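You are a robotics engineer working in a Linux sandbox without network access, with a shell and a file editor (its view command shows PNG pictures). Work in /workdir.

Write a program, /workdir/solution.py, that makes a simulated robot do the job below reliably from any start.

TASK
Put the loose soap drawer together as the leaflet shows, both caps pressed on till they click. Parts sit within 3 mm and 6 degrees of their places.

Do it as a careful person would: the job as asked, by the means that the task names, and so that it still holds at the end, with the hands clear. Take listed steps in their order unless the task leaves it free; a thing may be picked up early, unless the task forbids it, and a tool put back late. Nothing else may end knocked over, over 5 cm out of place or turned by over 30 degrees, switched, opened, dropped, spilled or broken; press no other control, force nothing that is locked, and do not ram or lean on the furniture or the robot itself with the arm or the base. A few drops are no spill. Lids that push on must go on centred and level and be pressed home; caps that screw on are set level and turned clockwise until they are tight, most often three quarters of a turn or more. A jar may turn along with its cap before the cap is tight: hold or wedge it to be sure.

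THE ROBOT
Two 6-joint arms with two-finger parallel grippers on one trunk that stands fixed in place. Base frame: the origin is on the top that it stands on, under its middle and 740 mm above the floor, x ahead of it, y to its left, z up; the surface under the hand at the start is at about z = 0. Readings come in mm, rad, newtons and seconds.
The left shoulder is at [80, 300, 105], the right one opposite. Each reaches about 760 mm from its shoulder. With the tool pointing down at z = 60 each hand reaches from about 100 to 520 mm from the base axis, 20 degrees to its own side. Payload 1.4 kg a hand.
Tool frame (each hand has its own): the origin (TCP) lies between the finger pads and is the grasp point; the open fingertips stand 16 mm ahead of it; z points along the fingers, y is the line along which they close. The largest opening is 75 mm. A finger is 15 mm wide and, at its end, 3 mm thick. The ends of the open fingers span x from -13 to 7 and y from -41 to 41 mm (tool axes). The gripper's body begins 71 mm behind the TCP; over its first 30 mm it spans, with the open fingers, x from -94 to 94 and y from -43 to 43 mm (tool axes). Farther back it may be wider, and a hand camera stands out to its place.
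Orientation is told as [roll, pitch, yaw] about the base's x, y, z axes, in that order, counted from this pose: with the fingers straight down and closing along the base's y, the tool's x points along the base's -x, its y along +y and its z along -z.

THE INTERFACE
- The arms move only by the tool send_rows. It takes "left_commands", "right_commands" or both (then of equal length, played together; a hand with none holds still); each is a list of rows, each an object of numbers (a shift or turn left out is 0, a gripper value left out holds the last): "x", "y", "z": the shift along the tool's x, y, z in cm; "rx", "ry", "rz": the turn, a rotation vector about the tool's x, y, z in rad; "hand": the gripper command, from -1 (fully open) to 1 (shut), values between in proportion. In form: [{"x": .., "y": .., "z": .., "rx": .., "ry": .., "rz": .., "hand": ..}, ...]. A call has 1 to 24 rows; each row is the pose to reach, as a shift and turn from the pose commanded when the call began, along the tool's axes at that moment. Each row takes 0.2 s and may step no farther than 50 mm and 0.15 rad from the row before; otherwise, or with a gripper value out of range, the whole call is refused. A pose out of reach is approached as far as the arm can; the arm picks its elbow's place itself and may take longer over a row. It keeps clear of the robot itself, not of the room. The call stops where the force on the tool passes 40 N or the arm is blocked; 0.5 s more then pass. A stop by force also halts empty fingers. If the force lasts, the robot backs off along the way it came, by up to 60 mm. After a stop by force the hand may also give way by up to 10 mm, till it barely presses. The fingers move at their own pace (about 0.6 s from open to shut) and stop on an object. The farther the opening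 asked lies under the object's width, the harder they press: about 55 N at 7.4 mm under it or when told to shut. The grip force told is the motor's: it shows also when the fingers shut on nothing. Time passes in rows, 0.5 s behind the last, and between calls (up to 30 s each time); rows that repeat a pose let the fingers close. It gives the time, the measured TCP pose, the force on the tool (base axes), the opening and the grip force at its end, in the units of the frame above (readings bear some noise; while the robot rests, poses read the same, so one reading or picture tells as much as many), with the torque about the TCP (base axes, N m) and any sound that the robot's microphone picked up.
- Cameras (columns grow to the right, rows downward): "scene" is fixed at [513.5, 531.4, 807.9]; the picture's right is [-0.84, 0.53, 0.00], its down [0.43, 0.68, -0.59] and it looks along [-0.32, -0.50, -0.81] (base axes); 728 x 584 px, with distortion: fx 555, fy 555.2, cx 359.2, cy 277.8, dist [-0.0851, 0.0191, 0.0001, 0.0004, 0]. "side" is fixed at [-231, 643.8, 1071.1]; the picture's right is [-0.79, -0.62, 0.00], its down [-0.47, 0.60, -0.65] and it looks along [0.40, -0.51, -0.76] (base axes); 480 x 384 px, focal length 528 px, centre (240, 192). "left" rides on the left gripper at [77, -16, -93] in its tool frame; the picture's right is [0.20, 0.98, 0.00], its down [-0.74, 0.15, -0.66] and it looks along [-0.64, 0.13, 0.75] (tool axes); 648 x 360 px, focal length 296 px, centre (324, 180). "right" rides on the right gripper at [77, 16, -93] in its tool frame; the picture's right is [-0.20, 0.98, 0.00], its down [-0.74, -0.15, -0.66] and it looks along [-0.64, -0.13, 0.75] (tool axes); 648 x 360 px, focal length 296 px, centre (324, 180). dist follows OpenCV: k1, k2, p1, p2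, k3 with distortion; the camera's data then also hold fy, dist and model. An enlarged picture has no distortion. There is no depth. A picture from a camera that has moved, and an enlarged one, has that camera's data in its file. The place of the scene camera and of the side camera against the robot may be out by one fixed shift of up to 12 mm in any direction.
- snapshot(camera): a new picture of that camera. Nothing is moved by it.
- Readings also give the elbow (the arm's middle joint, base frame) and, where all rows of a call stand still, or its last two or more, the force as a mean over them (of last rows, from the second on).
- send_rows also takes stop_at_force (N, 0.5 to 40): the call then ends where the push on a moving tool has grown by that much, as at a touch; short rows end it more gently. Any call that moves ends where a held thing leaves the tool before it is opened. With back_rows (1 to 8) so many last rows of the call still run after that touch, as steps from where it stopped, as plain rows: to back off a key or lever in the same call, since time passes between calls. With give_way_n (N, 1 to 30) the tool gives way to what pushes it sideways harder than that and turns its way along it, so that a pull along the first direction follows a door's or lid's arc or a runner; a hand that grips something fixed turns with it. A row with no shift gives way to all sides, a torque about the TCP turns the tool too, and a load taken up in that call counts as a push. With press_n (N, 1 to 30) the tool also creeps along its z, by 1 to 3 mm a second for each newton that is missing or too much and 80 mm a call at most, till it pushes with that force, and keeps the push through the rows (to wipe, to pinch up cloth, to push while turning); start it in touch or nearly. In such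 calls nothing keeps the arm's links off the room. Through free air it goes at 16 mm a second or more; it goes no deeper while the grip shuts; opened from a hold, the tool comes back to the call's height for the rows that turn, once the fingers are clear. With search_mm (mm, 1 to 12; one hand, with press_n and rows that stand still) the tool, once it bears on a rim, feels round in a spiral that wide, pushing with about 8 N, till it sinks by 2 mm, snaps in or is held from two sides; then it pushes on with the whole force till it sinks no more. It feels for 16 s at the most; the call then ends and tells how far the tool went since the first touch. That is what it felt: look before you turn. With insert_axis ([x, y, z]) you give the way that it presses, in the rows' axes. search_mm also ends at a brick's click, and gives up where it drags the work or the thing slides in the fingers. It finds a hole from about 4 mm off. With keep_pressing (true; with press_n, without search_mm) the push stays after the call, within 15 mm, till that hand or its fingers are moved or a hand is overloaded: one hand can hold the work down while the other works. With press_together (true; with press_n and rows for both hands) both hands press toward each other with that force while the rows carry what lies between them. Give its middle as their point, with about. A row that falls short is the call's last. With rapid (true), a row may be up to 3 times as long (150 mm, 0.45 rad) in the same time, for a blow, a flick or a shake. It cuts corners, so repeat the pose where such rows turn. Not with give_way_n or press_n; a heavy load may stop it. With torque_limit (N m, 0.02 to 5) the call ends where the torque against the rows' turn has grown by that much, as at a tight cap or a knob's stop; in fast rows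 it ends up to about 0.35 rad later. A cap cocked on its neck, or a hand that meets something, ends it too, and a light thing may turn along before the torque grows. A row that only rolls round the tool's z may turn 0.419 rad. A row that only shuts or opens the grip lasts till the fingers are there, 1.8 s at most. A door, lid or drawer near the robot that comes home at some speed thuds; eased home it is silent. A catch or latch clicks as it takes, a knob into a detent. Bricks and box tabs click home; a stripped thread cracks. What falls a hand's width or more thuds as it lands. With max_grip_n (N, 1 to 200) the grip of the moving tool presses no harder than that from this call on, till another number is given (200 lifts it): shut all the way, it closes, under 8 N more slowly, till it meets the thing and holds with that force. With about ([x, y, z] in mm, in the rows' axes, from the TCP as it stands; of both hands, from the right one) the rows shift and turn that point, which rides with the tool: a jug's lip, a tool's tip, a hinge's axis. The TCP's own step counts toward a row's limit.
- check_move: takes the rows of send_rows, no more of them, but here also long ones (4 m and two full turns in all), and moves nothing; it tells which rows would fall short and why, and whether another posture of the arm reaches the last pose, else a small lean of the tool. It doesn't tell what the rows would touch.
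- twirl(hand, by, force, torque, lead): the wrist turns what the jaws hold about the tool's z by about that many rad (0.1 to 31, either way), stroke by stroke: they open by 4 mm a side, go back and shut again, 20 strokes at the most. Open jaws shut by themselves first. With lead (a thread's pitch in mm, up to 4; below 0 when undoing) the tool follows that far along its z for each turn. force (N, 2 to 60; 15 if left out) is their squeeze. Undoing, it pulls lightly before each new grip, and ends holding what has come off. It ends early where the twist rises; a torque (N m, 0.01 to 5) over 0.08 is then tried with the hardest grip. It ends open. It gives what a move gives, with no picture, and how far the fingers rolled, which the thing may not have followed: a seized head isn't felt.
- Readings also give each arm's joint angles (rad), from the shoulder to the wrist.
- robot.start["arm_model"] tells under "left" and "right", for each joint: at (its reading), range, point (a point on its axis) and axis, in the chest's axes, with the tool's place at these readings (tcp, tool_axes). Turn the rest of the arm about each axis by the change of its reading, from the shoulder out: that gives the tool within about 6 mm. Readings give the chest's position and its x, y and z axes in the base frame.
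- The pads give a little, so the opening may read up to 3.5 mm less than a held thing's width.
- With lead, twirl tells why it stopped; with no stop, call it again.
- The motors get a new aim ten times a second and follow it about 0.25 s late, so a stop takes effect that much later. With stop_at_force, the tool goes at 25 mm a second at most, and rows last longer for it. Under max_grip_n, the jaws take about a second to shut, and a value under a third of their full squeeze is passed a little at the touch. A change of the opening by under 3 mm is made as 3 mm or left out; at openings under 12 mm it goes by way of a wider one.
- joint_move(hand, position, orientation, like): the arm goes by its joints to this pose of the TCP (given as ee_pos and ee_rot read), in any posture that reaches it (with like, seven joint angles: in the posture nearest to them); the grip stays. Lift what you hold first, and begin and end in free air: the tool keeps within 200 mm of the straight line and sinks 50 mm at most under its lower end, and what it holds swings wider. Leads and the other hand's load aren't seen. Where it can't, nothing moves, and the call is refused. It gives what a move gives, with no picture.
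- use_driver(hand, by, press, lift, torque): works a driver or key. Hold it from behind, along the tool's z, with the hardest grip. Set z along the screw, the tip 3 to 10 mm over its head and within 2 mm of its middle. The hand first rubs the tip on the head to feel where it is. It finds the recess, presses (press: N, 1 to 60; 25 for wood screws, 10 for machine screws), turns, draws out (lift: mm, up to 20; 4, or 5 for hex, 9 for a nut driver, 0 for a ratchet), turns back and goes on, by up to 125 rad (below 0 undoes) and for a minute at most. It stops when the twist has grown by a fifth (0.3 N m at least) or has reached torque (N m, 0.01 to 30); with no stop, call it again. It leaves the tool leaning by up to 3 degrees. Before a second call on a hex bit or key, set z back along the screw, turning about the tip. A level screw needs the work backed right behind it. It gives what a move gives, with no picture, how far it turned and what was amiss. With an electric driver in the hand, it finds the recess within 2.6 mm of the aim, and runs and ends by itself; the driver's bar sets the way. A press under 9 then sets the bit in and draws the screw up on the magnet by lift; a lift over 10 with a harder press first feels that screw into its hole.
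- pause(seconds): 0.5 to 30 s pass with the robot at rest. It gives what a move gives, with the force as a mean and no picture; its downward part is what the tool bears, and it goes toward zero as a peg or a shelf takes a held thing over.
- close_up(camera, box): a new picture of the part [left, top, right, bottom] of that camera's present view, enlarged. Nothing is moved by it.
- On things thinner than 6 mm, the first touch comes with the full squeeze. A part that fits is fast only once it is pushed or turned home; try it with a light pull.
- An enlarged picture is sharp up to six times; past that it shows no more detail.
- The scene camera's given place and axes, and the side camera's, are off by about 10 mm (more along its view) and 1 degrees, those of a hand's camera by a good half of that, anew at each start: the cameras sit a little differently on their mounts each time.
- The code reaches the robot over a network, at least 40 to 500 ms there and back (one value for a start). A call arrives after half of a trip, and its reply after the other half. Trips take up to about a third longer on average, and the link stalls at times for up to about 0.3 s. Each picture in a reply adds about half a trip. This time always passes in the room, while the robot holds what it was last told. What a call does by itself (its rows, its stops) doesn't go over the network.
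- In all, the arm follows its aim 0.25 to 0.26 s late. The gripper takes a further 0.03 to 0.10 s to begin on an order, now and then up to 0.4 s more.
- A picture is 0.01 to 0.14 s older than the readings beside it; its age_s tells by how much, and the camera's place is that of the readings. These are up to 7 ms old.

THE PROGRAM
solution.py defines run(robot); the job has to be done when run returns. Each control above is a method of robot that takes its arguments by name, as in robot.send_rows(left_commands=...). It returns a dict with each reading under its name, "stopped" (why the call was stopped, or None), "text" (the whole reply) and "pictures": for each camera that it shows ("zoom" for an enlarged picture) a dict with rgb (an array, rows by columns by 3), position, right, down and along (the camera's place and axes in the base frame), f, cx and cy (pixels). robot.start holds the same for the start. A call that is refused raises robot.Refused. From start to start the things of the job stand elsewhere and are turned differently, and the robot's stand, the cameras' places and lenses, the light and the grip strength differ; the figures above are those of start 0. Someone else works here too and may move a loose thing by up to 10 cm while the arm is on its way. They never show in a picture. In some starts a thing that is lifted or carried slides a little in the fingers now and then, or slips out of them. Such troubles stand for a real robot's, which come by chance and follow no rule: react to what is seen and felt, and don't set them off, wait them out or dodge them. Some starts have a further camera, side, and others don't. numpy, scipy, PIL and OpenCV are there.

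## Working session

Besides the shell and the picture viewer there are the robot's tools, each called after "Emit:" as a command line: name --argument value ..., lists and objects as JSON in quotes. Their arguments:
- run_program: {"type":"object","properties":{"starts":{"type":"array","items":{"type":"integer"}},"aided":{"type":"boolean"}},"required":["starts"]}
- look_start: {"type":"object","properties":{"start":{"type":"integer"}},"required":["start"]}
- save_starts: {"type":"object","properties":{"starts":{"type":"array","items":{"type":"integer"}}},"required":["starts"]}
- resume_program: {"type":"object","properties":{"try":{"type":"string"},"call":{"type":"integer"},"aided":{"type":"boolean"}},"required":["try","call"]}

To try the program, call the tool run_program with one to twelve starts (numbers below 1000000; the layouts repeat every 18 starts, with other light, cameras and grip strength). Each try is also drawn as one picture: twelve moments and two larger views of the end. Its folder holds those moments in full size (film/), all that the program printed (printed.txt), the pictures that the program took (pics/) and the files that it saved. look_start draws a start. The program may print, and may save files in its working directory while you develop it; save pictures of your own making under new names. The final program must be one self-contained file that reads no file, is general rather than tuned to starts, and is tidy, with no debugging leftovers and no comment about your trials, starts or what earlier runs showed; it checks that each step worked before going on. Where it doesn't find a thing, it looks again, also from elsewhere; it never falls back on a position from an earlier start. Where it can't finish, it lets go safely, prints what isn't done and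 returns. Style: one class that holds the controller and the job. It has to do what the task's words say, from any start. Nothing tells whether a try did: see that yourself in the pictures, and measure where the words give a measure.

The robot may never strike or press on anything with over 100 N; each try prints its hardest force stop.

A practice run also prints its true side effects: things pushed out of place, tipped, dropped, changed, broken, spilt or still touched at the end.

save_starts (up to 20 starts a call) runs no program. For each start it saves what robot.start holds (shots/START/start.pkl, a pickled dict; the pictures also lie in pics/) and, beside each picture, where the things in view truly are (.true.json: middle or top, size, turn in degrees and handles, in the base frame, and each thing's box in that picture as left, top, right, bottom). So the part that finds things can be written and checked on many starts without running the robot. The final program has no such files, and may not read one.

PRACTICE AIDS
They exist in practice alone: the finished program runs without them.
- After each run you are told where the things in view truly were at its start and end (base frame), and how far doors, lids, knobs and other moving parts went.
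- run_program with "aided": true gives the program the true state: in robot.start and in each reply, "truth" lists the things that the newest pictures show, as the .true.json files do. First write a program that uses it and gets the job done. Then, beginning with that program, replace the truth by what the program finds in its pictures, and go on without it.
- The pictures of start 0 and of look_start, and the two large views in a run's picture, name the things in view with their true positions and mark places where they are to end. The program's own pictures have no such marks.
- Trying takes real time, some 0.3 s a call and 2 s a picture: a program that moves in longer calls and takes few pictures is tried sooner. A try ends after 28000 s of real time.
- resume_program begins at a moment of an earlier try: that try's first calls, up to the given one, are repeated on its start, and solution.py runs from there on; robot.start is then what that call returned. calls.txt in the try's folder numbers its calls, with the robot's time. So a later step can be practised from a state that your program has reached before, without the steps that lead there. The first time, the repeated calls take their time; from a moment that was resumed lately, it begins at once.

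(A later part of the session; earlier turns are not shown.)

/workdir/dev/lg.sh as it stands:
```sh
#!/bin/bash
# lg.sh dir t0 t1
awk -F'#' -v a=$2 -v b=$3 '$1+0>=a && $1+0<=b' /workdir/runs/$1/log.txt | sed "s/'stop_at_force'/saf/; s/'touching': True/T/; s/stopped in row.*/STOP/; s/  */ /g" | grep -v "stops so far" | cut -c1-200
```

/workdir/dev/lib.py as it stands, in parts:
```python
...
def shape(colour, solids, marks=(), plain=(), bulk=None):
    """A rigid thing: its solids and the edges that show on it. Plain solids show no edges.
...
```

Emit:
run_program --starts '[234,235,239,242,243,241,244,245,247,248]'

```text
start 234: the program ran to its end; ended at 902 s after 494 calls; force stops 0; side effects: none; picture: runs/026_start234/film.png
truly, at the start (base frame, mm): long divider middle [272.0, 226.0, 22.0], turned -88.0 degrees; short divider middle [395.0, 366.0, 40.0], turned -88.0 degrees; liquid gate middle [315.0, 364.0, 40.0], turned -88.0 degrees; softener cup middle [348.0, -78.0, 39.0], turned -78.0 degrees; prewash sieve middle [268.0, -210.0, 38.0], turned 18.0 degrees; level float middle [219.0, 298.0, 23.0], turned 19.0 degrees; drawer front panel middle [452.0, -102.0, 47.0], turned -88.0 degrees; siphon cap middle [403.0, -4.0, 21.0], turned -140.0 degrees; release catch middle [415.0, -142.0, 22.0], turned 147.0 degrees; soap drawer middle [352.0, 114.0, 42.0], turned -88.0 degrees; soap drawer parts board middle [342.0, 115.0, 12.0], turned -88.0 degrees; soap drawer leaflet middle [607.0, 107.0, 133.0], turned -85.0 degrees; small yellow t-shirt middle [264.0, 600.0, 30.0], its own corners (two of the hem, then the upper outer ends) [[210.0, 582.0, 1.0], [221.0, 645.0, 1.0], [243.0, 694.0, 1.0], [309.0, 583.0, 1.0]],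 the middle of its top edge [250.0, 650.0, 33.0], 21% lying open
truly, at the end (base frame, mm): long divider middle [353.0, 103.0, 44.0], turned -88.0 degrees; short divider middle [332.0, 71.0, 44.0], turned 92.0 degrees; liquid gate middle [401.0, 147.0, 44.0], turned 92.0 degrees; softener cup middle [392.0, 74.0, 43.0], turned -90.0 degrees; prewash sieve middle [297.0, 71.0, 42.0], turned 92.0 degrees; level float middle [322.0, 146.0, 27.0], turned -2.0 degrees; drawer front panel middle [254.0, 111.0, 49.0], turned -88.0 degrees; siphon cap middle [417.0, 74.0, 49.0], turned 84.0 degrees; release catch middle [427.0, 149.0, 60.0], turned 144.0 degrees; hand towel middle [115.0, -481.0, 433.0], its own corners [[-6.0, -487.0, 305.0], [233.0, -488.0, 307.0], [230.0, -465.0, 315.0], [-3.0, -476.0, 316.0]], 6% lying open; soap drawer middle [353.0, 115.0, 42.0], turned -88.0 degrees; soap drawer parts board middle [342.0, 115.0, 12.0], turned -88.0 degrees; small yellow t-shirt middle [264.0, 600.0, 30.0], its own corners (two of the hem, then the upper outer ends) [[210.0, 582.0, 1.0], [221.0, 645.0, 1.0], [243.0, 694.0, 1.0], [309.0, 583.0, 1.0]], the middle of its top edge [250.0, 650.0, 33.0], 21% lying open; soap drawer leaflet middle [607.0, 107.0, 133.0], turned -85.0 degrees
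439 the right hand has not got hold of the siphon cap
478 the right hand has not got hold of the siphon cap
523 the right hand has not got hold of the siphon cap
902 The soap drawer is put together.
seated 9 cpu 100

start 235: the program ran to its end; ended at 1194 s after 585 calls; force stops 0; side effects: none; picture: runs/026_start235/film.png
truly, at the start (base frame, mm): long divider middle [274.0, 235.0, 40.0], turned -89.0 degrees; short divider middle [332.0, 341.0, 40.0], turned -89.0 degrees; liquid gate middle [252.0, 340.0, 40.0], turned -89.0 degrees; softener cup middle [247.0, -65.0, 39.0], turned -89.0 degrees; prewash sieve middle [197.0, -227.0, 38.0], turned 34.0 degrees; level float middle [182.0, 289.0, 23.0], turned 114.0 degrees; drawer front panel middle [395.0, -245.0, 46.0], turned -57.0 degrees; siphon cap middle [240.0, -122.0, 21.0], turned 35.0 degrees; release catch middle [199.0, -155.0, 22.0], turned -113.0 degrees; soap drawer leaflet middle [547.0, 124.0, 133.0], turned -90.0 degrees; soap drawer middle [285.0, 90.0, 42.0], turned -89.0 degrees; soap drawer parts board middle [275.0, 90.0, 12.0], turned -89.0 degrees; small yellow t-shirt middle [205.0, 576.0, 30.0], its own corners (two of the hem, then the upper outer ends) [[151.0, 559.0, 1.0], [162.0, 622.0, 1.0], [185.0, 671.0, 1.0], [249.0, 559.0, 1.0]], the middle of its top edge [192.0, 627.0, 33.0], 21% lying open
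truly, at the end (base frame, mm): long divider middle [285.0, 78.0, 44.0], turned -89.0 degrees; short divider middle [264.0, 47.0, 44.0], turned 91.0 degrees; liquid gate middle [335.0, 122.0, 44.0], turned 91.0 degrees; softener cup middle [324.0, 47.0, 43.0], turned -89.0 degrees; prewash sieve middle [230.0, 45.0, 42.0], turned 91.0 degrees; level float middle [254.0, 121.0, 27.0], turned 71.0 degrees; drawer front panel middle [368.0, -307.0, 17.0], turned -48.0 degrees; siphon cap middle [349.0, 47.0, 49.0], turned 18.0 degrees; release catch middle [360.0, 123.0, 60.0], turned -29.0 degrees; soap drawer middle [285.0, 90.0, 42.0], turned -89.0 degrees; soap drawer parts board middle [275.0, 90.0, 12.0], turned -89.0 degrees; hand towel middle [39.0, -501.0, 433.0], its own corners [[-82.0, -506.0, 305.0], [157.0, -511.0, 307.0], [154.0, -488.0, 315.0], [-79.0, -495.0, 316.0]], 6% lying open; soap drawer leaflet middle [547.0, 124.0, 133.0], turned -90.0 degrees; small yellow t-shirt middle [205.0, 576.0, 30.0], its own corners (two of the hem, then the upper outer ends) [[151.0, 559.0, 1.0], [162.0, 622.0, 1.0], [185.0, 671.0, 1.0], [249.0, 559.0, 1.0]], the middle of its top edge [192.0, 627.0, 33.0], 21% lying open
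160 not found: front panel
759 the front panel has moved
790 the front panel is not seen where it should be
815 the front panel is not as it seemed
841 the front panel has moved
844 the front panel is not as it seemed
880 the front panel is not seen where it should be
891 the front panel is not as it seemed
seated 8 cpu 246

start 239: the program ran to its end; ended at 752 s after 408 calls; force stops 0; side effects: none; picture: runs/026_start239/film.png
truly, at the start (base frame, mm): long divider middle [342.0, 150.0, 40.0], turned -80.0 degrees; short divider middle [383.0, 264.0, 40.0], turned -80.0 degrees; liquid gate middle [304.0, 250.0, 40.0], turned -80.0 degrees; softener cup middle [381.0, -170.0, 39.0], turned -158.0 degrees; prewash sieve middle [387.0, -303.0, 38.0], turned 154.0 degrees; level float middle [207.0, 298.0, 23.0], turned -160.0 degrees; drawer front panel middle [508.0, -191.0, 47.0], turned -80.0 degrees; siphon cap middle [451.0, -143.0, 22.0], turned -24.0 degrees; release catch middle [454.0, -218.0, 22.0], turned -94.0 degrees; small yellow t-shirt middle [219.0, 475.0, 30.0], its own corners (two of the hem, then the upper outer ends) [[168.0, 450.0, 1.0], [170.0, 514.0, 1.0], [184.0, 566.0, 1.0], [266.0, 466.0, 1.0]], the middle of its top edge [198.0, 524.0, 33.0], 21% lying open; soap drawer middle [377.0, 9.0, 42.0], turned -80.0 degrees; soap drawer parts board middle [368.0, 7.0, 12.0], turned -80.0 degrees; soap drawer leaflet middle [635.0, 34.0, 133.0], turned -79.0 degrees; shower head parts board middle [539.0, 327.0, -198.0], turned -80.0 degrees
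truly, at the end (base frame, mm): long divider middle [379.0, -3.0, 44.0], turned -80.0 degrees; short divider middle [364.0, -37.0, 44.0], turned -80.0 degrees; liquid gate middle [421.0, 48.0, 44.0], turned -80.0 degrees; softener cup middle [423.0, -30.0, 43.0], turned -80.0 degrees; prewash sieve middle [329.0, -43.0, 42.0], turned 100.0 degrees; level float middle [343.0, 36.0, 27.0], turned 159.0 degrees; drawer front panel middle [280.0, -8.0, 49.0], turned -80.0 degrees; siphon cap middle [448.0, -25.0, 49.0], turned -17.0 degrees; release catch middle [446.0, 53.0, 60.0], turned -49.0 degrees; small yellow t-shirt middle [219.0, 475.0, 30.0], its own corners (two of the hem, then the upper outer ends) [[168.0, 450.0, 1.0], [170.0, 514.0, 1.0], [184.0, 566.0, 1.0], [266.0, 466.0, 1.0]], the middle of its top edge [198.0, 524.0, 33.0], 21% lying open; hand towel middle [230.0, -615.0, 433.0], its own corners [[111.0, -639.0, 305.0], [348.0, -605.0, 307.0], [342.0, -583.0, 315.0], [113.0, -628.0, 316.0]], 6% lying open; soap drawer middle [377.0, 9.0, 42.0], turned -80.0 degrees; soap drawer parts board middle [368.0, 7.0, 12.0], turned -80.0 degrees
752 The soap drawer is put together.
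seated 9 cpu 86

start 242: the program ran to its end; ended at 881 s after 478 calls; force stops 0; side effects: none; picture: runs/026_start242/film.png
truly, at the start (base frame, mm): long divider middle [409.0, 176.0, 40.0], turned -104.0 degrees; short divider middle [493.0, 263.0, 40.0], turned -104.0 degrees; liquid gate middle [415.0, 282.0, 40.0], turned -104.0 degrees; softener cup middle [320.0, -138.0, 39.0], turned -155.0 degrees; prewash sieve middle [225.0, -255.0, 38.0], turned 121.0 degrees; level float middle [281.0, 322.0, 11.0], turned 56.0 degrees; drawer front panel middle [419.0, -204.0, 47.0], turned -104.0 degrees; siphon cap middle [417.0, 135.0, 22.0], turned -22.0 degrees; release catch middle [286.0, -273.0, 22.0], turned -115.0 degrees; small yellow t-shirt middle [430.0, 523.0, 30.0], its own corners (two of the hem, then the upper outer ends) [[374.0, 520.0, 1.0], [401.0, 578.0, 1.0], [436.0, 620.0, 1.0], [469.0, 495.0, 1.0]], the middle of its top edge [431.0, 575.0, 33.0], 21% lying open; soap drawer middle [383.0, 33.0, 42.0], turned -104.0 degrees; soap drawer parts board middle [373.0, 35.0, 12.0], turned -104.0 degrees; soap drawer leaflet middle [642.0, -13.0, 133.0], turned -106.0 degrees
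truly, at the end (base frame, mm): long divider middle [380.0, 21.0, 44.0], turned -104.0 degrees; short divider middle [351.0, -3.0, 44.0], turned 75.0 degrees; liquid gate middle [439.0, 50.0, 44.0], turned 76.0 degrees; softener cup middle [409.0, -19.0, 43.0], turned -104.0 degrees; prewash sieve middle [318.0, 4.0, 42.0], turned 76.0 degrees; level float middle [362.0, 71.0, 27.0], turned 23.0 degrees; drawer front panel middle [288.0, 57.0, 49.0], turned -104.0 degrees; siphon cap middle [434.0, -26.0, 49.0], turned 24.0 degrees; release catch middle [464.0, 45.0, 60.0], turned -72.0 degrees; small yellow t-shirt middle [430.0, 523.0, 30.0], its own corners (two of the hem, then the upper outer ends) [[374.0, 520.0, 1.0], [401.0, 578.0, 1.0], [436.0, 620.0, 1.0], [469.0, 495.0, 1.0]], the middle of its top edge [431.0, 575.0, 33.0], 21% lying open; soap drawer middle [383.0, 32.0, 42.0], turned -104.0 degrees; hand towel middle [-8.0, -475.0, 433.0], its own corners [[-126.0, -449.0, 305.0], [103.0, -515.0, 307.0], [107.0, -492.0, 315.0], [-120.0, -439.0, 316.0]], 6% lying open; soap drawer parts board middle [373.0, 35.0, 12.0], turned -104.0 degrees
102 the long divider has slipped from the left hand
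881 The soap drawer is put together.
seated 9 cpu 100

start 243: the program ran to its end; ended at 749 s after 444 calls; force stops 0; side effects: none; picture: runs/026_start243/film.png
truly, at the start (base frame, mm): long divider middle [423.0, 192.0, 40.0], turned -101.0 degrees; short divider middle [502.0, 284.0, 40.0], turned -101.0 degrees; liquid gate middle [423.0, 299.0, 40.0], turned -101.0 degrees; softener cup middle [313.0, -104.0, 39.0], turned 177.0 degrees; prewash sieve middle [286.0, -209.0, 38.0], turned -101.0 degrees; level float middle [309.0, 398.0, 11.0], turned -103.0 degrees; drawer front panel middle [457.0, -186.0, 47.0], turned -101.0 degrees; siphon cap middle [386.0, -92.0, 22.0], turned -34.0 degrees; release catch middle [353.0, -319.0, 9.0], turned -5.0 degrees; small yellow t-shirt middle [423.0, 540.0, 30.0], its own corners (two of the hem, then the upper outer ends) [[367.0, 534.0, 1.0], [391.0, 593.0, 1.0], [423.0, 637.0, 1.0], [464.0, 514.0, 1.0]], the middle of its top edge [421.0, 592.0, 33.0], 21% lying open; soap drawer middle [406.0, 48.0, 42.0], turned -101.0 degrees; soap drawer parts board middle [396.0, 49.0, 12.0], turned -101.0 degrees; soap drawer leaflet middle [654.0, 6.0, 133.0], turned -100.0 degrees
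truly, at the end (base frame, mm): long divider middle [404.0, 35.0, 44.0], turned -101.0 degrees; short divider middle [377.0, 9.0, 44.0], turned 79.0 degrees; liquid gate middle [461.0, 68.0, 44.0], turned 79.0 degrees; softener cup middle [436.0, -4.0, 43.0], turned -101.0 degrees; prewash sieve middle [343.0, 14.0, 42.0], turned -101.0 degrees; level float middle [383.0, 84.0, 27.0], turned -103.0 degrees; drawer front panel middle [309.0, 65.0, 49.0], turned -101.0 degrees; siphon cap middle [460.0, -9.0, 49.0], turned 2.0 degrees; release catch middle [486.0, 64.0, 60.0], turned -89.0 degrees; hand towel middle [47.0, -483.0, 433.0], its own corners [[-73.0, -464.0, 305.0], [160.0, -516.0, 307.0], [162.0, -493.0, 315.0], [-68.0, -454.0, 316.0]], 6% lying open; small yellow t-shirt middle [423.0, 540.0, 30.0], its own corners (two of the hem, then the upper outer ends) [[367.0, 534.0, 1.0], [391.0, 593.0, 1.0], [423.0, 637.0, 1.0], [464.0, 514.0, 1.0]], the middle of its top edge [421.0, 592.0, 33.0], 21% lying open; soap drawer middle [406.0, 47.0, 42.0], turned -101.0 degrees; soap drawer parts board middle [396.0, 49.0, 12.0], turned -101.0 degrees
749 The soap drawer is put together.
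seated 9 cpu 87

start 241: the program ran to its end; ended at 1235 s after 647 calls; force stops 0; side effects: none; picture: runs/026_start241/film.png
truly, at the start (base frame, mm): long divider middle [368.0, 75.0, 24.0], turned -103.0 degrees; short divider middle [449.0, 179.0, 40.0], turned -103.0 degrees; liquid gate middle [371.0, 198.0, 40.0], turned -103.0 degrees; softener cup middle [226.0, -193.0, 39.0], turned -177.0 degrees; prewash sieve middle [231.0, -349.0, 38.0], turned 99.0 degrees; level float middle [222.0, 216.0, 11.0], turned 64.0 degrees; drawer front panel middle [383.0, -288.0, 47.0], turned -103.0 degrees; siphon cap middle [288.0, -238.0, 21.0], turned 170.0 degrees; release catch middle [412.0, -365.0, 9.0], turned -108.0 degrees; small yellow t-shirt middle [382.0, 439.0, 30.0], its own corners (two of the hem, then the upper outer ends) [[326.0, 435.0, 1.0], [352.0, 493.0, 1.0], [386.0, 536.0, 1.0], [421.0, 411.0, 1.0]], the middle of its top edge [382.0, 491.0, 33.0], 21% lying open; soap drawer middle [343.0, -53.0, 42.0], turned -103.0 degrees; soap drawer leaflet middle [590.0, -89.0, 133.0], turned -104.0 degrees; soap drawer parts board middle [333.0, -50.0, 12.0], turned -103.0 degrees
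truly, at the end (base frame, mm): long divider middle [341.0, -64.0, 44.0], turned -103.0 degrees; short divider middle [312.0, -88.0, 44.0], turned -104.0 degrees; liquid gate middle [399.0, -33.0, 44.0], turned -103.0 degrees; softener cup middle [370.0, -104.0, 43.0], turned -104.0 degrees; prewash sieve middle [278.0, -83.0, 42.0], turned 76.0 degrees; level float middle [321.0, -14.0, 27.0], turned 144.0 degrees; drawer front panel middle [247.0, -30.0, 49.0], turned -103.0 degrees; siphon cap middle [395.0, -110.0, 49.0], turned 33.0 degrees; release catch middle [423.0, -38.0, 60.0], turned 0.0 degrees; small yellow t-shirt middle [382.0, 439.0, 30.0], its own corners (two of the hem, then the upper outer ends) [[326.0, 435.0, 1.0], [352.0, 493.0, 1.0], [386.0, 536.0, 1.0], [421.0, 411.0, 1.0]], the middle of its top edge [382.0, 491.0, 33.0], 21% lying open; soap drawer middle [343.0, -52.0, 42.0], turned -103.0 degrees; soap drawer parts board middle [333.0, -50.0, 12.0], turned -103.0 degrees; soap drawer leaflet middle [590.0, -89.0, 133.0], turned -104.0 degrees
705 the right hand has not got hold of the release catch
743 the right hand has not got hold of the release catch
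775 the right hand has not got hold of the release catch
872 the right hand has not got hold of the release catch
903 the right hand has not got hold of the release catch
923 the right arm cannot reach
1235 The soap drawer is put together.
seated 9 cpu 165

start 244: the program ran to its end; ended at 1087 s after 678 calls; force stops 0; side effects: none; picture: runs/026_start244/film.png
truly, at the start (base frame, mm): long divider middle [352.0, 152.0, 40.0], turned -91.0 degrees; short divider middle [413.0, 256.0, 40.0], turned -91.0 degrees; liquid gate middle [333.0, 257.0, 40.0], turned -91.0 degrees; softener cup middle [354.0, -166.0, 39.0], turned -14.0 degrees; prewash sieve middle [285.0, -267.0, 38.0], turned -91.0 degrees; level float middle [201.0, 294.0, 11.0], turned 120.0 degrees; drawer front panel middle [449.0, -215.0, 47.0], turned -91.0 degrees; siphon cap middle [262.0, -208.0, 22.0], turned -20.0 degrees; release catch middle [499.0, -275.0, 9.0], turned 91.0 degrees; small yellow t-shirt middle [293.0, 495.0, 30.0], its own corners (two of the hem, then the upper outer ends) [[238.0, 479.0, 1.0], [252.0, 542.0, 1.0], [276.0, 591.0, 1.0], [337.0, 476.0, 1.0]], the middle of its top edge [282.0, 546.0, 33.0], 21% lying open; soap drawer middle [359.0, 7.0, 42.0], turned -91.0 degrees; soap drawer parts board middle [349.0, 7.0, 12.0], turned -91.0 degrees; soap drawer leaflet middle [622.0, -8.0, 133.0], turned -90.0 degrees; shower head parts board middle [579.0, 288.0, -198.0], turned -91.0 degrees
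truly, at the end (base frame, mm): long divider middle [359.0, -6.0, 44.0], turned -91.0 degrees; short divider middle [337.0, -37.0, 44.0], turned -90.0 degrees; liquid gate middle [410.0, 37.0, 44.0], turned -91.0 degrees; softener cup middle [397.0, -40.0, 43.0], turned -91.0 degrees; prewash sieve middle [302.0, -36.0, 42.0], turned -91.0 degrees; level float middle [331.0, 39.0, 27.0], turned 72.0 degrees; drawer front panel middle [261.0, 8.0, 49.0], turned -91.0 degrees; siphon cap middle [422.0, -41.0, 49.0], turned -13.0 degrees; release catch middle [436.0, 37.0, 60.0], turned 17.0 degrees; small yellow t-shirt middle [293.0, 495.0, 30.0], its own corners (two of the hem, then the upper outer ends) [[238.0, 479.0, 1.0], [252.0, 542.0, 1.0], [276.0, 591.0, 1.0], [337.0, 476.0, 1.0]], the middle of its top edge [282.0, 546.0, 33.0], 21% lying open; hand towel middle [96.0, -578.0, 433.0], its own corners [[-25.0, -579.0, 305.0], [213.0, -590.0, 307.0], [212.0, -567.0, 315.0], [-22.0, -568.0, 316.0]], 6% lying open; soap drawer middle [360.0, 6.0, 42.0], turned -91.0 degrees; soap drawer parts board middle [350.0, 7.0, 12.0], turned -91.0 degrees
468 the prewash sieve has slipped from the right hand
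675 the release catch does not go in
725 the release catch does not go in
789 the release catch does not go in
1087 The soap drawer is put together.
seated 9 cpu 137

start 245: the program ran to its end; ended at 790 s after 467 calls; force stops 0; side effects: none; picture: runs/026_start245/film.png
truly, at the start (base frame, mm): long divider middle [376.0, 220.0, 40.0], turned -99.0 degrees; short divider middle [451.0, 314.0, 40.0], turned -99.0 degrees; liquid gate middle [372.0, 326.0, 40.0], turned -99.0 degrees; softener cup middle [301.0, -73.0, 39.0], turned -99.0 degrees; prewash sieve middle [276.0, -162.0, 38.0], turned -40.0 degrees; level float middle [237.0, 307.0, 11.0], turned -25.0 degrees; drawer front panel middle [424.0, -157.0, 47.0], turned -99.0 degrees; siphon cap middle [378.0, -105.0, 22.0], turned -19.0 degrees; release catch middle [366.0, -283.0, 9.0], turned 170.0 degrees; soap drawer middle [364.0, 75.0, 42.0], turned -99.0 degrees; soap drawer parts board middle [354.0, 76.0, 12.0], turned -99.0 degrees; small yellow t-shirt middle [363.0, 567.0, 30.0], its own corners (two of the hem, then the upper outer ends) [[307.0, 559.0, 1.0], [329.0, 619.0, 1.0], [359.0, 665.0, 1.0], [404.0, 543.0, 1.0]], the middle of its top edge [359.0, 620.0, 33.0], 21% lying open; soap drawer leaflet middle [604.0, 10.0, 133.0], turned -97.0 degrees
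truly, at the end (base frame, mm): long divider middle [362.0, 63.0, 44.0], turned -99.0 degrees; short divider middle [336.0, 35.0, 44.0], turned 81.0 degrees; liquid gate middle [418.0, 97.0, 44.0], turned 81.0 degrees; softener cup middle [395.0, 27.0, 43.0], turned -100.0 degrees; prewash sieve middle [302.0, 41.0, 42.0], turned -98.0 degrees; level float middle [340.0, 111.0, 27.0], turned -2.0 degrees; drawer front panel middle [267.0, 90.0, 49.0], turned -99.0 degrees; siphon cap middle [419.0, 23.0, 49.0], turned 85.0 degrees; release catch middle [443.0, 95.0, 60.0], turned 50.0 degrees; soap drawer middle [364.0, 75.0, 42.0], turned -99.0 degrees; soap drawer parts board middle [354.0, 76.0, 12.0], turned -99.0 degrees; hand towel middle [25.0, -469.0, 433.0], its own corners [[-95.0, -454.0, 305.0], [140.0, -498.0, 307.0], [141.0, -474.0, 315.0], [-90.0, -444.0, 316.0]], 6% lying open; small yellow t-shirt middle [363.0, 567.0, 30.0], its own corners (two of the hem, then the upper outer ends) [[307.0, 559.0, 1.0], [329.0, 619.0, 1.0], [359.0, 665.0, 1.0], [404.0, 543.0, 1.0]], the middle of its top edge [359.0, 620.0, 33.0], 21% lying open
790 The soap drawer is put together.
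seated 9 cpu 113

start 247: the program ran to its end; ended at 961 s after 426 calls; force stops 0; side effects: none; picture: runs/026_start247/film.png
truly, at the start (base frame, mm): long divider middle [355.0, 214.0, 40.0], turned -174.0 degrees; short divider middle [383.0, 268.0, 40.0], turned -87.0 degrees; liquid gate middle [303.0, 265.0, 40.0], turned -87.0 degrees; softener cup middle [259.0, -145.0, 39.0], turned 158.0 degrees; prewash sieve middle [266.0, -266.0, 38.0], turned 137.0 degrees; level float middle [137.0, 284.0, 11.0], turned -68.0 degrees; drawer front panel middle [448.0, -199.0, 47.0], turned -87.0 degrees; siphon cap middle [407.0, -102.0, 21.0], turned -61.0 degrees; release catch middle [449.0, -350.0, 10.0], turned 125.0 degrees; soap drawer leaflet middle [592.0, 108.0, 133.0], turned -89.0 degrees; small yellow t-shirt middle [247.0, 499.0, 30.0], its own corners (two of the hem, then the upper outer ends) [[194.0, 481.0, 1.0], [203.0, 544.0, 1.0], [225.0, 594.0, 1.0], [292.0, 484.0, 1.0]], the middle of its top edge [233.0, 550.0, 33.0], 21% lying open; soap drawer middle [344.0, 16.0, 42.0], turned -87.0 degrees; soap drawer parts board middle [334.0, 16.0, 12.0], turned -87.0 degrees
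truly, at the end (base frame, mm): long divider middle [345.0, 5.0, 44.0], turned -87.0 degrees; short divider middle [324.0, -27.0, 44.0], turned -87.0 degrees; liquid gate middle [392.0, 50.0, 44.0], turned -87.0 degrees; softener cup middle [383.0, -26.0, 43.0], turned -88.0 degrees; prewash sieve middle [290.0, -29.0, 42.0], turned 93.0 degrees; level float middle [119.0, 274.0, 11.0], turned 20.0 degrees; drawer front panel middle [448.0, -199.0, 47.0], turned -87.0 degrees; siphon cap middle [408.0, -25.0, 49.0], turned 113.0 degrees; release catch middle [418.0, 52.0, 60.0], turned 39.0 degrees; small yellow t-shirt middle [247.0, 499.0, 30.0], its own corners (two of the hem, then the upper outer ends) [[194.0, 481.0, 1.0], [203.0, 544.0, 1.0], [225.0, 594.0, 1.0], [292.0, 484.0, 1.0]], the middle of its top edge [233.0, 550.0, 33.0], 21% lying open; hand towel middle [118.0, -583.0, 433.0], its own corners [[-3.0, -592.0, 305.0], [236.0, -589.0, 307.0], [232.0, -566.0, 315.0], [-1.0, -581.0, 316.0]], 6% lying open; soap drawer middle [344.0, 16.0, 42.0], turned -87.0 degrees; soap drawer parts board middle [334.0, 16.0, 12.0], turned -87.0 degrees; soap drawer leaflet middle [592.0, 108.0, 133.0], turned -89.0 degrees
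756 the left hand has not got hold of the level float
767 the level float cannot be reached
790 the level float cannot be reached
812 the level float cannot be reached
834 the level float cannot be reached
856 the level float cannot be reached
885 the level float cannot be reached
915 the level float cannot be reached
seated 7 cpu 222

start 248: the program ran to its end; ended at 844 s after 490 calls; force stops 0; side effects: none; picture: runs/026_start248/film.png
truly, at the start (base frame, mm): long divider middle [403.0, 131.0, 33.0], turned 91.0 degrees; short divider middle [417.0, 285.0, 40.0], turned -88.0 degrees; liquid gate middle [337.0, 282.0, 40.0], turned -88.0 degrees; softener cup middle [290.0, -135.0, 39.0], turned -33.0 degrees; prewash sieve middle [298.0, -264.0, 38.0], turned -97.0 degrees; level float middle [183.0, 215.0, 11.0], turned 33.0 degrees; drawer front panel middle [508.0, -234.0, 47.0], turned -88.0 degrees; siphon cap middle [472.0, -80.0, 21.0], turned -173.0 degrees; release catch middle [372.0, -238.0, 22.0], turned -67.0 degrees; small yellow t-shirt middle [285.0, 518.0, 30.0], its own corners (two of the hem, then the upper outer ends) [[231.0, 499.0, 1.0], [241.0, 562.0, 1.0], [263.0, 612.0, 1.0], [330.0, 501.0, 1.0]], the middle of its top edge [271.0, 568.0, 33.0], 21% lying open; soap drawer middle [376.0, 33.0, 42.0], turned -88.0 degrees; soap drawer parts board middle [366.0, 33.0, 12.0], turned -88.0 degrees; soap drawer leaflet middle [626.0, 42.0, 133.0], turned -88.0 degrees
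truly, at the end (base frame, mm): long divider middle [377.0, 21.0, 44.0], turned -88.0 degrees; short divider middle [356.0, -11.0, 44.0], turned -88.0 degrees; liquid gate middle [426.0, 66.0, 44.0], turned -88.0 degrees; softener cup middle [416.0, -10.0, 43.0], turned -88.0 degrees; prewash sieve middle [320.0, -12.0, 42.0], turned -88.0 degrees; level float middle [345.0, 65.0, 27.0], turned 139.0 degrees; drawer front panel middle [278.0, 30.0, 49.0], turned -88.0 degrees; siphon cap middle [441.0, -9.0, 49.0], turned -77.0 degrees; release catch middle [451.0, 67.0, 60.0], turned -14.0 degrees; hand towel middle [142.0, -563.0, 433.0], its own corners [[22.0, -571.0, 305.0], [260.0, -570.0, 307.0], [257.0, -547.0, 315.0], [24.0, -560.0, 316.0]], 6% lying open; small yellow t-shirt middle [285.0, 518.0, 30.0], its own corners (two of the hem, then the upper outer ends) [[231.0, 499.0, 1.0], [241.0, 562.0, 1.0], [263.0, 612.0, 1.0], [330.0, 501.0, 1.0]], the middle of its top edge [271.0, 568.0, 33.0], 21% lying open; soap drawer middle [377.0, 33.0, 42.0], turned -88.0 degrees; soap drawer parts board middle [366.0, 33.0, 12.0], turned -88.0 degrees
100 there is no way to bring the long divider to its seat
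104 there is no way to bring the long divider to its seat
104 there is no way to bring the long divider to its seat
246 the liquid gate has slipped from the left hand
844 The soap drawer is put together.
seated 9 cpu 106
```

```bash
cd /workdir; dev/lg.sh 026_start234 405 480; echo; dev/lg.sh 026_start241 675 745; echo;  dev/lg.sh 026_start247 715 792
```

```text
 406.6#227 glide l [-0.6 -0.5 -0.2] [ 0.1 -0. 0.2] F [-0.4 -0.2 1.4] 
 408.4#228 glide l [-1.3 0.9 0.5] [ 0.1 0.2 -0.1] F [-0.4 1.1 -0.4] {saf: 10} 
 409.9#229 glide l [ 0.7 -0.4 -0.3] [-0.4 -0.2 0.1] F [-0.2 -0.5 0.2] 
 411.4#230 got 41.3
 413.4#231 glide l [ 1.3 -0.6 3.8] [-0.5 -0.3 0.1] F [ 0.5 0.4 -1.5] [ 32.7 -102.8 22.2][ -36.4 105.8 -105. ] {'pace': 5, saf: 25} 
 413.4#231 way siphon cap left hand_over 4.3 
 413.4#231 hand_over
 421.6#233 take right siphon cap [-2. 4. 41.] [ 0.25 -0.43 -0.87] 19 
 426.1#236 m30 fr ri 0.76/162 moved 2.8 [ -76.2 -208.6 134.3][ -4.6 -4.2 142.1] [0.79, 0.77]
 429.4#237 glide r [-1.7 -0.6 0. ] [-0. -0.1 0.1] F [ 0. -1. -0.1] {saf: 10} 
 429.4#238 m31 ri 0.73/86 moved 0.2 [ -76.2 -208.8 134.3][ -4.6 -4.3 142.1] [0.73]
 431.2#239 glide r [-0.6 -0. -0. ] [-0. 0.1 0.1] F [0.6 1.2 0.9] 
 433.0#240 glide r [-0.3 0. 1.4] [ 0.1 0. -0.1] F [-0.9 0.2 -0.7] {saf: 10} 
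 434.5#241 glide r [-1. 1.1 0.8] [0.1 0.1 0.1] F [ 0.2 0.5 -0.3] 
 435.9#242 glide r [-0.6 -0.2 1. ] [ 0.1 -0.2 -0.2] F [-1.1 0.3 -0.5] 
 438.9#244 SETBACK the right hand has not got hold of the siphon cap
 438.9#244 get_clear
 441.4#245 glide r [0.8 0.3 0.7] [-0.1 0.3 -0.1] F [ 0.5 -0.2 -1.2] {saf: 15} 
 443.4#246 glide l [-1.9 -1. -1.1] [ 0.4 0.4 -0.2] F [ 0.6 -1. -1.1] [ -73.9 -207.9 152.7][ -4.4 -4. 142.5] {'pace': 5, saf: 25} 
 443.4#246 way siphon cap left hand_over 4.4 
 443.4#246 hand_over
 461.7#250 take right siphon cap [-5. 5. 40.] [ 0.45 -0.45 -0.77] 19 
 468.6#254 m32 fr ri 0.88/167 moved 0.8 [ -1.7 -146.3 189.7][-106.7 -6.8 90.6] [0.86, 0.85]
 471.9#255 glide r [1.3 0.2 0.4] [0.2 0.1 0.2] F [-0.4 -1.5 -0.2] {saf: 10} 
 471.9#256 m33 ri 0.90/86 moved 0.2 [ -1.6 -146.3 189.6][-106.8 -6.8 90.6] [0.84]
 473.6#257 glide r [0.1 0.3 1.2] [ 0.3 0.1 -0. ] F [-0.3 -1.2 -0.8] 
 475.5#258 glide r [0.2 0.3 0.5] [ 0.3 0. -0. ] F [-0.6 -2.1 0.1] {saf: 10} 
 478.4#260 SETBACK the right hand has not got hold of the siphon cap
 478.4#260 get_clear

 675.4#368 got 19.4
 677.4#369 glide l [1.3 0.4 1.1] [ 0. -0.1 -0. ] F [ 0. -0.1 -1.2] [-115.7 81.3 25.1][ 68.9 -69.8 -70.1] {'pace': 5, saf: 25} 
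 677.4#369 way release catch left hand_over 4.8 
 677.4#369 hand_over
 690.6#372 take right release catch [ 4. -4. 21.] [-0.35 0.35 -0.87] 18 
 695.7#375 m53 fr ri 0.96/137 moved 1.8 [-97.8 7.4 183.3][ 4.4 -12.4 -21.7] [0.96, 0.87]
 698.6#376 glide r [-1.8 1.4 0.3] [ 0.2 -0.1 0.1] F [-0.2 0.2 0.9] {saf: 10} 
 698.6#377 m54 ri 0.94/79 moved 0.3 [-97.6 7.2 183.2][ 4.4 -12.3 -21.7] [0.87]
 700.4#378 glide r [-1. -0.5 -0.7] [-0. -0.1 -0.2] F [-0.3 0. 0.4] 
 702.2#379 glide r [-0.5 -0.5 0.3] [ 0.1 0.2 -0.3] F [-0.1 0.2 1.7] {saf: 10} 
 705.1#381 SETBACK the right hand has not got hold of the release catch
 705.1#381 get_clear
 707.6#382 glide r [ 0.3 -0.5 -0.2] [-0.2 0.1 0.2] F [-0.3 -0.2 -0.6] {saf: 15} 
 707.6#382 way release catch left hand_over 4.4 
 707.6#382 hand_over
 725.5#386 take right release catch [ 6. -3. 20.] [-0.56 0.32 -0.77] 18 
 732.2#390 m55 fr ri 0.90/139 moved 0.3 [-37.9 106.3 152.7][ 46.7 -77.6 -42.6] [0.87, 0.84]
 735.2#391 glide r [ 1.2 0.8 -0.9] [-0.1 0. -0.3] F [-1.1 -1.2 -0.3] {saf: 10} 
 735.2#392 m56 ri 0.89/79 moved 0.3 [-37.8 106.1 152.7][ 46.7 -77.6 -42.6] [0.85]
 737.0#393 glide r [ 1.4 1. -0.4] [-0.1 0.1 -0.3] F [-0.1 -0.6 -0.2] 
 738.8#394 glide r [ 1. -1.4 -0.7] [-0.1 0.2 -0.1] F [-0.2 -1. 0.2] {saf: 10} 
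 740.2#395 glide r [ 0.2 -0.9 -0.1] [-0.1 0.2 -0. ] F [0.2 0.4 0.4] 
 743.3#397 SETBACK the right hand has not got hold of the release catch
 743.3#397 get_clear

 723.2#358 glance r 0.98/74 [-0.1 -0.6 -0.8]
 729.0#361 glance r 1.00/51 [ 0. 0. -0.]
 729.0#362 i52 level float 0.81/183 lead inf
 729.0#362 inspected level float [-193.1 281. -13.9][ 0.9 -0.1 -176.9] 0.81 inf
 729.0#362 work_free
 729.0#362 tight left 1 15 1.8 [0. 0. 0.] 24.0
 729.0#362 tight right 1 15 1.5 [0. 0. 0.] 24.0
 729.0#362 take left level float [-2. -1. 16.] [ 0.15 0.09 -0.98] 24.0 ('TIGHT', array([-13., -5., 21.]), array([ 0.42, 0.06, -0.9 ]))
 742.7#364 glide l [ 0.7 0.2 -0.4] [-0.1 -0.5 -0.1] F [-0.3 -1. -0.1] 
 742.7#365 glance l 0.94/129 [1.2 0.2 0.3]
 742.7#366 m53 le le 0.87/140 moved 4.9 [-195.4 277.1 -12.1][ -0.4 -0.1 -176.9] [0.91, 0.91]
 746.6#367 glide l [-1.4 -1.1 -1.1] [0. 0. 0.] F [0.1 0. 0.7] {saf: 10} 
 746.6#368 m54 le 0.91/91 moved 0.2 [-195.3 277. -12. ][ -0.3 -0. -176.9] [0.93]
 748.8#369 glide l [-1.7 -1.2 -0.4] [ 0.1 -0. -0.1] F [ 0. -0.3 1.1] 
 750.4#370 glide l [-0.8 -0.3 -0.3] [ 0.1 -0.1 -0.1] F [ 0.8 0.2 -0.5] 
 752.5#371 glide l [-0.5 -0.6 0.1] [0.1 0.1 0.1] F [0.1 1.3 0.6] {saf: 10} 
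 756.4#373 SETBACK the left hand has not got hold of the level float
 756.4#373 get_clear
 759.1#374 glide l [-0.9 0.6 0.6] [-0.1 0.4 0. ] F [-0.3 -0.3 -0.7] {saf: 15} 
 762.9#376 glance r 0.94/80 [-1.2 -0. -0.4]
 767.1#379 glance r 0.93/76 [ 0.6 -0.9 -0.5]
 767.1#380 i55 level float 0.99/145 lead inf
 767.1#380 inspected level float [-213.5 268.8 -12.3][-0.1 0.6 23.4] 0.99 inf
 767.1#380 work_free
 767.1#380 tight left 1 15 -4.5 [0. 0. 0.] 24.0
 767.1#380 tight right 1 15 -1.4 [0. 0. 0.] 24.0
 767.1#380 tight left 128 15 2.4 [ 21. -21. 0.] 24.0
 767.1#380 tight right 128 15 2.6 [ 16. -39. 0.] 24.0
 767.1#380 drag
 767.1#380 SETBACK the level float cannot be reached
 767.1#380 get_clear
 784.8#382 glance r 0.95/109 [-0.2 -0.7 -0.5]
 789.8#385 glance r 0.86/38 [0. 0. 0.]
 789.8#386 i56 level float 0.73/135 lead inf
 789.8#386 inspected level float [-214.4 267.8 -11. ][ 0.3 0.2 23.4] 0.73 inf
 789.8#386 work_free
 789.8#386 tight left 1 15 -6.3 [0. 0. 0.] 24.0
 789.8#386 tight right 1 15 -1.1 [0. 0. 0.] 24.0
 789.8#386 tight left 128 15 2.3 [ 17. -17. 0.] 24.0
 789.8#386 tight right 128 15 2.2 [ 11. -28. 0.] 24.0
 789.8#386 drag
 789.8#386 SETBACK the level float cannot be reached
 789.8#386 get_clear
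```

```bash
cd /workdir && cat > dev/mm.py <<'EOF'
import cv2,numpy as np,sys
I=[]
for f in sys.argv[1:]:
    im=cv2.imread(f'/workdir/runs/{f}.jpg'); h=360 if im.shape[0]%360==0 else im.shape[0]//round(im.shape[0]/519)
    for r in range(im.shape[0]//h):
        for c in (0,1):
            t=im[r*h:(r+1)*h,c*648:(c+1)*648]
            if t.mean()>3:
                if h>360 and t[370:].mean()<3: t=t[:360]
                I.append(cv2.resize(t,(486,270),interpolation=cv2.INTER_AREA))
while len(I)%3: I.append(0*I[0])
cv2.imwrite('/tmp/e.jpg',np.vstack([np.hstack(I[k:k+3]) for k in range(0,len(I),3)]))
EOF
python3 dev/mm.py 026_start234/m30 026_start234/m31 026_start241/m53 026_start241/m54 026_start247/m53 026_start247/m54; dev/lg.sh 026_start241 640 676
```

```text
 646.1#357 glance l 0.80/254 [ 0.6 -0.2 0.5]
 646.1#358 i50 release catch 0.92/274 lead 12
 646.1#358 inspected release catch [-114.6 82. 8.9][ 69.2 -70.3 -70.1] 0.92 12.0
 646.1#358 way release catch left hand_over 7.5 
 646.1#358 take left release catch [-6. 10. 10.] [ 0.5 -0.87 0. ] 20 
 667.0#362 glance l 0.82/282 [-0.4 0.1 0. ]
 667.0#363 m51 le le 0.99/117 moved 0.6 [-114.8 82.1 8.3][ 68.7 -69.5 -70.3] [0.88, 0.88]
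 670.3#364 glide l [-0.3 -0.5 0.7] [ 0. 0. -0.2] F [-0.4 0.3 -0.1] {saf: 10} 
 670.3#365 m52 le 0.98/70 moved 0.3 [-114.7 82.1 8.2][ 69. -69.8 -70.1] [0.87]
 672.1#366 glide l [ 0.1 0. -1.6] [-0.1 -0.3 -0.4] F [-0.3 1.1 0.7] 
 673.9#367 glide l [ 0.2 -1. 0.2] [-0.1 -0.2 0.1] F [0. 0. 1.3] {saf: 10} 
 675.4#368 got 19.4
```

View /tmp/e.jpg

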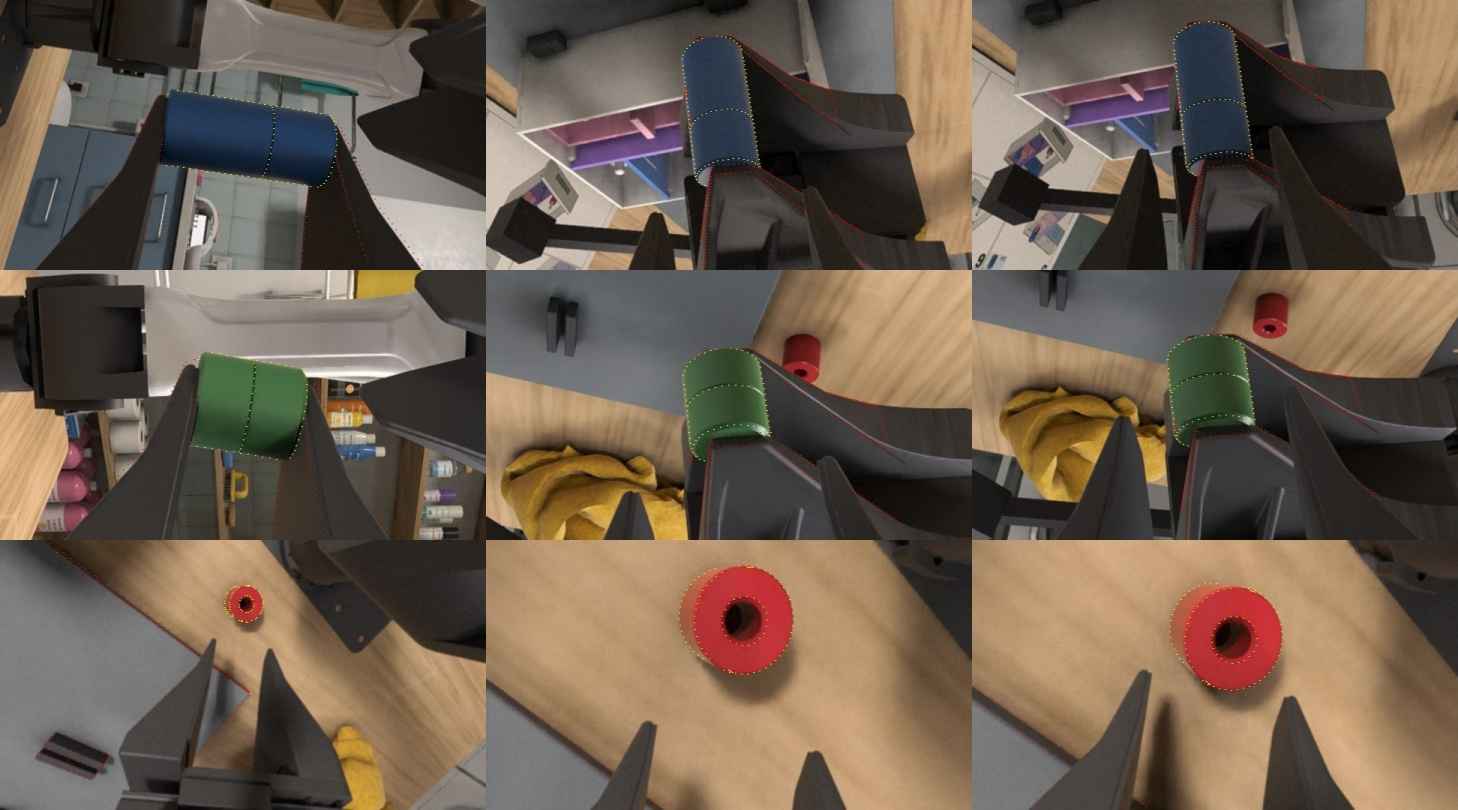

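```bash
cd /workdir && grep -E "release|put_aside" runs/026_start244/log.txt | cut -c1-130; echo; dev/lg.sh 026_start235 50 165 | grep -vE "glide|glance" | cut -c1-150;  dev/lg.sh 026_start235 725 900 | grep -vE "glance" | cut -c1-150; echo; dev/lg.sh 026_start248 70 150 | grep -vE "glide|glance" | cut -c1-170
```

```text
 541.2#320   i46 release catch 0.89/163 lead 1
 549.6#324   i47 release catch 0.76/244 lead 2
 553.4#327   i48 release catch 0.77/336 lead 1
 558.5#330   i49 release catch 0.76/408 lead 3
 558.5#330  inspected release catch [ 154.8 -279.8   -2.4][-70.2 -70.2  68.7] 0.76 3.0
 558.5#330  way release catch right hand_over 6.9 
 558.5#330  take right release catch [ -0. -10.   7.] [ 0.    0.98 -0.17] 18 
 584.1#340  way release catch right hand_over 6.5 
 604.4#344   take left release catch [-3.  0. 27.] [ 0.34  0.   -0.94] 18 
 625.7#355  way release catch left insert 0.7 0.0
 674.8#403 SETBACK the release catch does not go in
 677.8#404  way release catch left insert 1.2 0.0
 724.8#451 SETBACK the release catch does not go in
 727.9#452  way release catch left insert 1.1 0.0
 789.3#507 SETBACK the release catch does not go in
 792.4#508  put_aside
 823.5#524   i79 release catch 0.87/215 lead 7
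 833.5#528   i80 release catch 0.83/325 lead 13
 833.5#528  inspected release catch [-185.3  -66.5    7.9][-34.5 175.8   0.2] 0.83 13.0
 833.5#528  way release catch right hand_over 3.8 
 833.5#528  take right release catch [-0. -2. -2.] [0.   0.17 0.98] 18 
 860.5#542  way release catch right hand_over 3.6 
 867.5#544   take left release catch [ 3. -0. 21.] [-0.34  0.   -0.94] 18 
 889.4#555  way release catch left insert 1.9 0.0

 74.7#25 look_about ['front panel']
 90.8#30 look_about ['front panel']
 101.3#34 look_about ['front panel']
 117.9#39 look_about ['front panel']
 125.4#40 look_about ['front panel']
 133.3#42 look_about ['front panel']
 150.4#47 look_about ['front panel']
 160.2#48 SETBACK not found: front panel
 160.2#48 get_clear
 160.2#48 surveyed [('long d', 0.8), ('liquid', 0.58), ('short ', 0.69), ('soften', 0.83), ('siphon', 0.76), ('prewas', 0.7), ('releas', 0.75), ('leve
 160.2#50 i1 front panel 0.61/181 lead 5
 727.2#384 glide l [ 1. -0.6 0.6] [-0.2 -0.4 0.2] F [-0.3 -0.8 -0.6] 
 727.2#387 m51 le si sc 0.85/214 moved 0.7 [-30.6 31.8 3.9][ 0.4 -0.4 105. ] [0.86, 0.8, 0.8]
 727.2#387 misfit level float [-0.1 0.7 0.5]
 727.2#387 SITS level float [-30.6 31.7 3.9][0. 0. 0.]
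 738.2#393 i52 front panel 0.61/201 lead 9
 742.5#396 i53 front panel 0.60/337 lead 4
 742.5#396 i54 front panel 0.58/270 lead 3
 742.5#396 i55 front panel 0.56/332 lead 6
 742.5#396 inspected front panel [ -84.9 -596.5 31. ][-73.8 73.6 66.4] 0.56 6.0
 742.5#396 work_free
 742.5#396 tight left 1 15 -52.0 [0. 0. 0.] 70.0
 742.5#396 tight right 1 15 0.5 [0. 0. 0.] 70.0
 742.5#396 take right front panel [-17. 0. 35.] [1. 0. 0.] 70.0 ('TIGHT', array([-17., -90., 38.]), array([ 0.93, 0.29, -0.22]))
 758.7#398 glide r [0.5 0.1 0.2] [ 0. 0. -0.] F [ 1.1 0. -0.2] 
 758.7#400 m56 ri ri 0.70/134 moved 8.5 [ -83.7 -598.8 30. ][-72.6 77. 65.5] [0.7, 0.7]
 758.7#400 SETBACK the front panel has moved
 758.7#400 get_clear
 767.6#406 i57 front panel 0.58/220 lead 3
 771.9#409 i58 front panel 0.55/361 lead 0
 771.9#409 i59 front panel 0.57/348 lead 3
 771.9#409 inspected front panel [-131.5 -546.2 -2.6][ 0.1 -4.9 -87.4] 0.57 3.0
 771.9#409 work_free
 771.9#409 tight left 1 15 -52.0 [0. 0. 0.] 14.0
 771.9#409 tight right 1 15 1.9 [0. 0. 0.] 16.8
 771.9#409 take right front panel [-6. 25. 72.] [ 0. 0. -1.] 16.8 ('TIGHT', array([-10., 77., 73.]), array([ 0.26, -0.18, -0.95]))
 790.4#412 glide r [-0.7 0.1 0.3] [ 0.2 -0.3 0.2] F [-0.2 0. 1.2] 
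 790.4#414 m60 ri ri 0.40/135 moved None [-131.5 -546.2 -2.6][ 0.1 -4.9 -87.4] [0.44, 0.44]
 790.4#414 SETBACK the front panel is not seen where it should be
 790.4#414 get_clear
 801.1#421 i61 front panel 0.49/489 lead 2
 805.1#424 i62 front panel 0.64/327 lead 7
 815.1#428 i63 front panel 0.53/440 lead 3
 815.1#428 forget front panel
 815.1#428 SETBACK the front panel is not as it seemed
 815.1#428 get_clear
 824.1#432 i64 front panel 0.65/104 lead 1
 834.9#438 i65 front panel 0.66/291 lead 3
 834.9#438 inspected front panel [ -72.2 -537.3 114.1][ 72.5 -112.4 -52.5] 0.66 3.0
 834.9#438 way front panel right hand_over 12.0 
 834.9#438 take right front panel [-13. 8. 35.] [ 0.64 -0.77 0. ] 70.0 
 841.4#441 m66 ri ri 0.79/319 moved 22.5 [ -74.8 -545. 98.6][ 66.6 -122.1 -55.6] [0.79, 0.79]
 841.4#441 SETBACK the front panel has moved
 841.4#441 get_clear
 844.2#442 glide r [-1.4 0.4 -0.8] [-0. 0.1 -0.1] F [ 0.3 -0.5 -1.4] {saf: 15} 
 844.2#442 forget front panel
 844.2#442 SETBACK the front panel is not as it seemed
 844.2#442 get_clear
 849.2#445 i67 front panel 0.57/181 lead 4
 859.4#451 i68 front panel 0.67/289 lead 6
 859.4#451 i69 front panel 0.70/297 lead 3
 859.4#451 i70 front panel 0.70/303 lead 1
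 859.4#451 i71 front panel 0.69/298 lead 3
 859.4#451 inspected front panel [ -98.3 -515.8 77.1][ -4.7 -2.5 -90.2] 0.69 3.0
 859.4#451 work_free
 859.4#451 tight left 1 15 -52.0 [0. 0. 0.] 14.0
 859.4#451 tight right 1 15 1.8 [0. 0. 0.] 16.8
 859.4#451 take right front panel [-6. -3. 68.] [ 0. 0.34 -0.94] 16.8 ('TIGHT', array([-11., 18., 74.]), array([ 0.32, 0.15, -0.94]))
 880.0#454 glide r [ 0.2 -0. 0.6] [0.1 0. 0.1] F [ 0.3 -0.6 1.3] 
 880.0#456 m72 ri ri 0.44/238 moved None [ -98.3 -515.8 77.1][ -4.7 -2.5 -90.2] [0.46, 0.46]
 880.0#456 SETBACK the front panel is not seen where it should be
 880.0#456 get_clear
 891.0#462 i73 front panel 0.50/242 lead 2
 891.0#462 i74 front panel 0.48/250 lead 4
 891.0#462 forget front panel
 891.0#462 SETBACK the front panel is not as it seemed
 891.0#462 get_clear

 75.4#27 i1 long divider 0.79/286 lead 71
 75.4#27 inspected long divider [ 30.3 117.5 2.7][ 1.5 -74.5 163.4] 0.79 71.0
 75.4#27 work_free
 75.4#27 tight left 1 15 -0.5 [0. 0. 0.] 55
 75.4#27 tight right 1 15 1.8 [0. 0. 0.] 4
 75.4#27 take right long divider [-42. 0. 52.] [-0.34 0. -0.94] 4 ('TIGHT', array([-86., -2., 64.]), array([-0.24, 0.14, -0.96]))
 89.3#31 m2 ri ri 0.67/31 moved 2.1 [ 30.2 117.8 2.8][ 2.2 -73.2 163.4] [0.84, 0.84]
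 92.7#33 m3 ri 0.98/11 moved 0.0 [ 30.2 117.8 2.8][ 2.2 -73.2 163.4] [0.91]
 97.4#36 got 2.6
 100.4#37 SETBACK there is no way to bring the long divider to its seat
 100.4#37 get_clear
 103.9#38 SETBACK there is no way to bring the long divider to its seat
 103.9#38 get_clear
 103.9#38 SETBACK there is no way to bring the long divider to its seat
 103.9#38 get_clear
 103.9#38 put_aside
 103.9#38 set_down
 123.0#42 m4 ri ri 0.74/170 moved 1.5 [-213.5 -138.5 21.2][ 0.7 0.6 -118.8] [0.86, 0.86]
 128.8#45 let_go
 142.0#53 i5 long divider 0.80/359 lead 82
 142.0#53 inspected long divider [-217.1 -142.8 -5.9][ 54.3 -91.8 -93.2] 0.8 82.0
 142.0#53 way long divider right hand_over 4.6 
 142.0#53 take right long divider [ 0. 13. 28.] [-0. -1. 0.] 55 
 147.7#56 m6 ri ri 0.83/405 moved 0.9 [-217.4 -142.3 -5.5][ 54.5 -91.7 -93.1] [0.87, 0.87]
```

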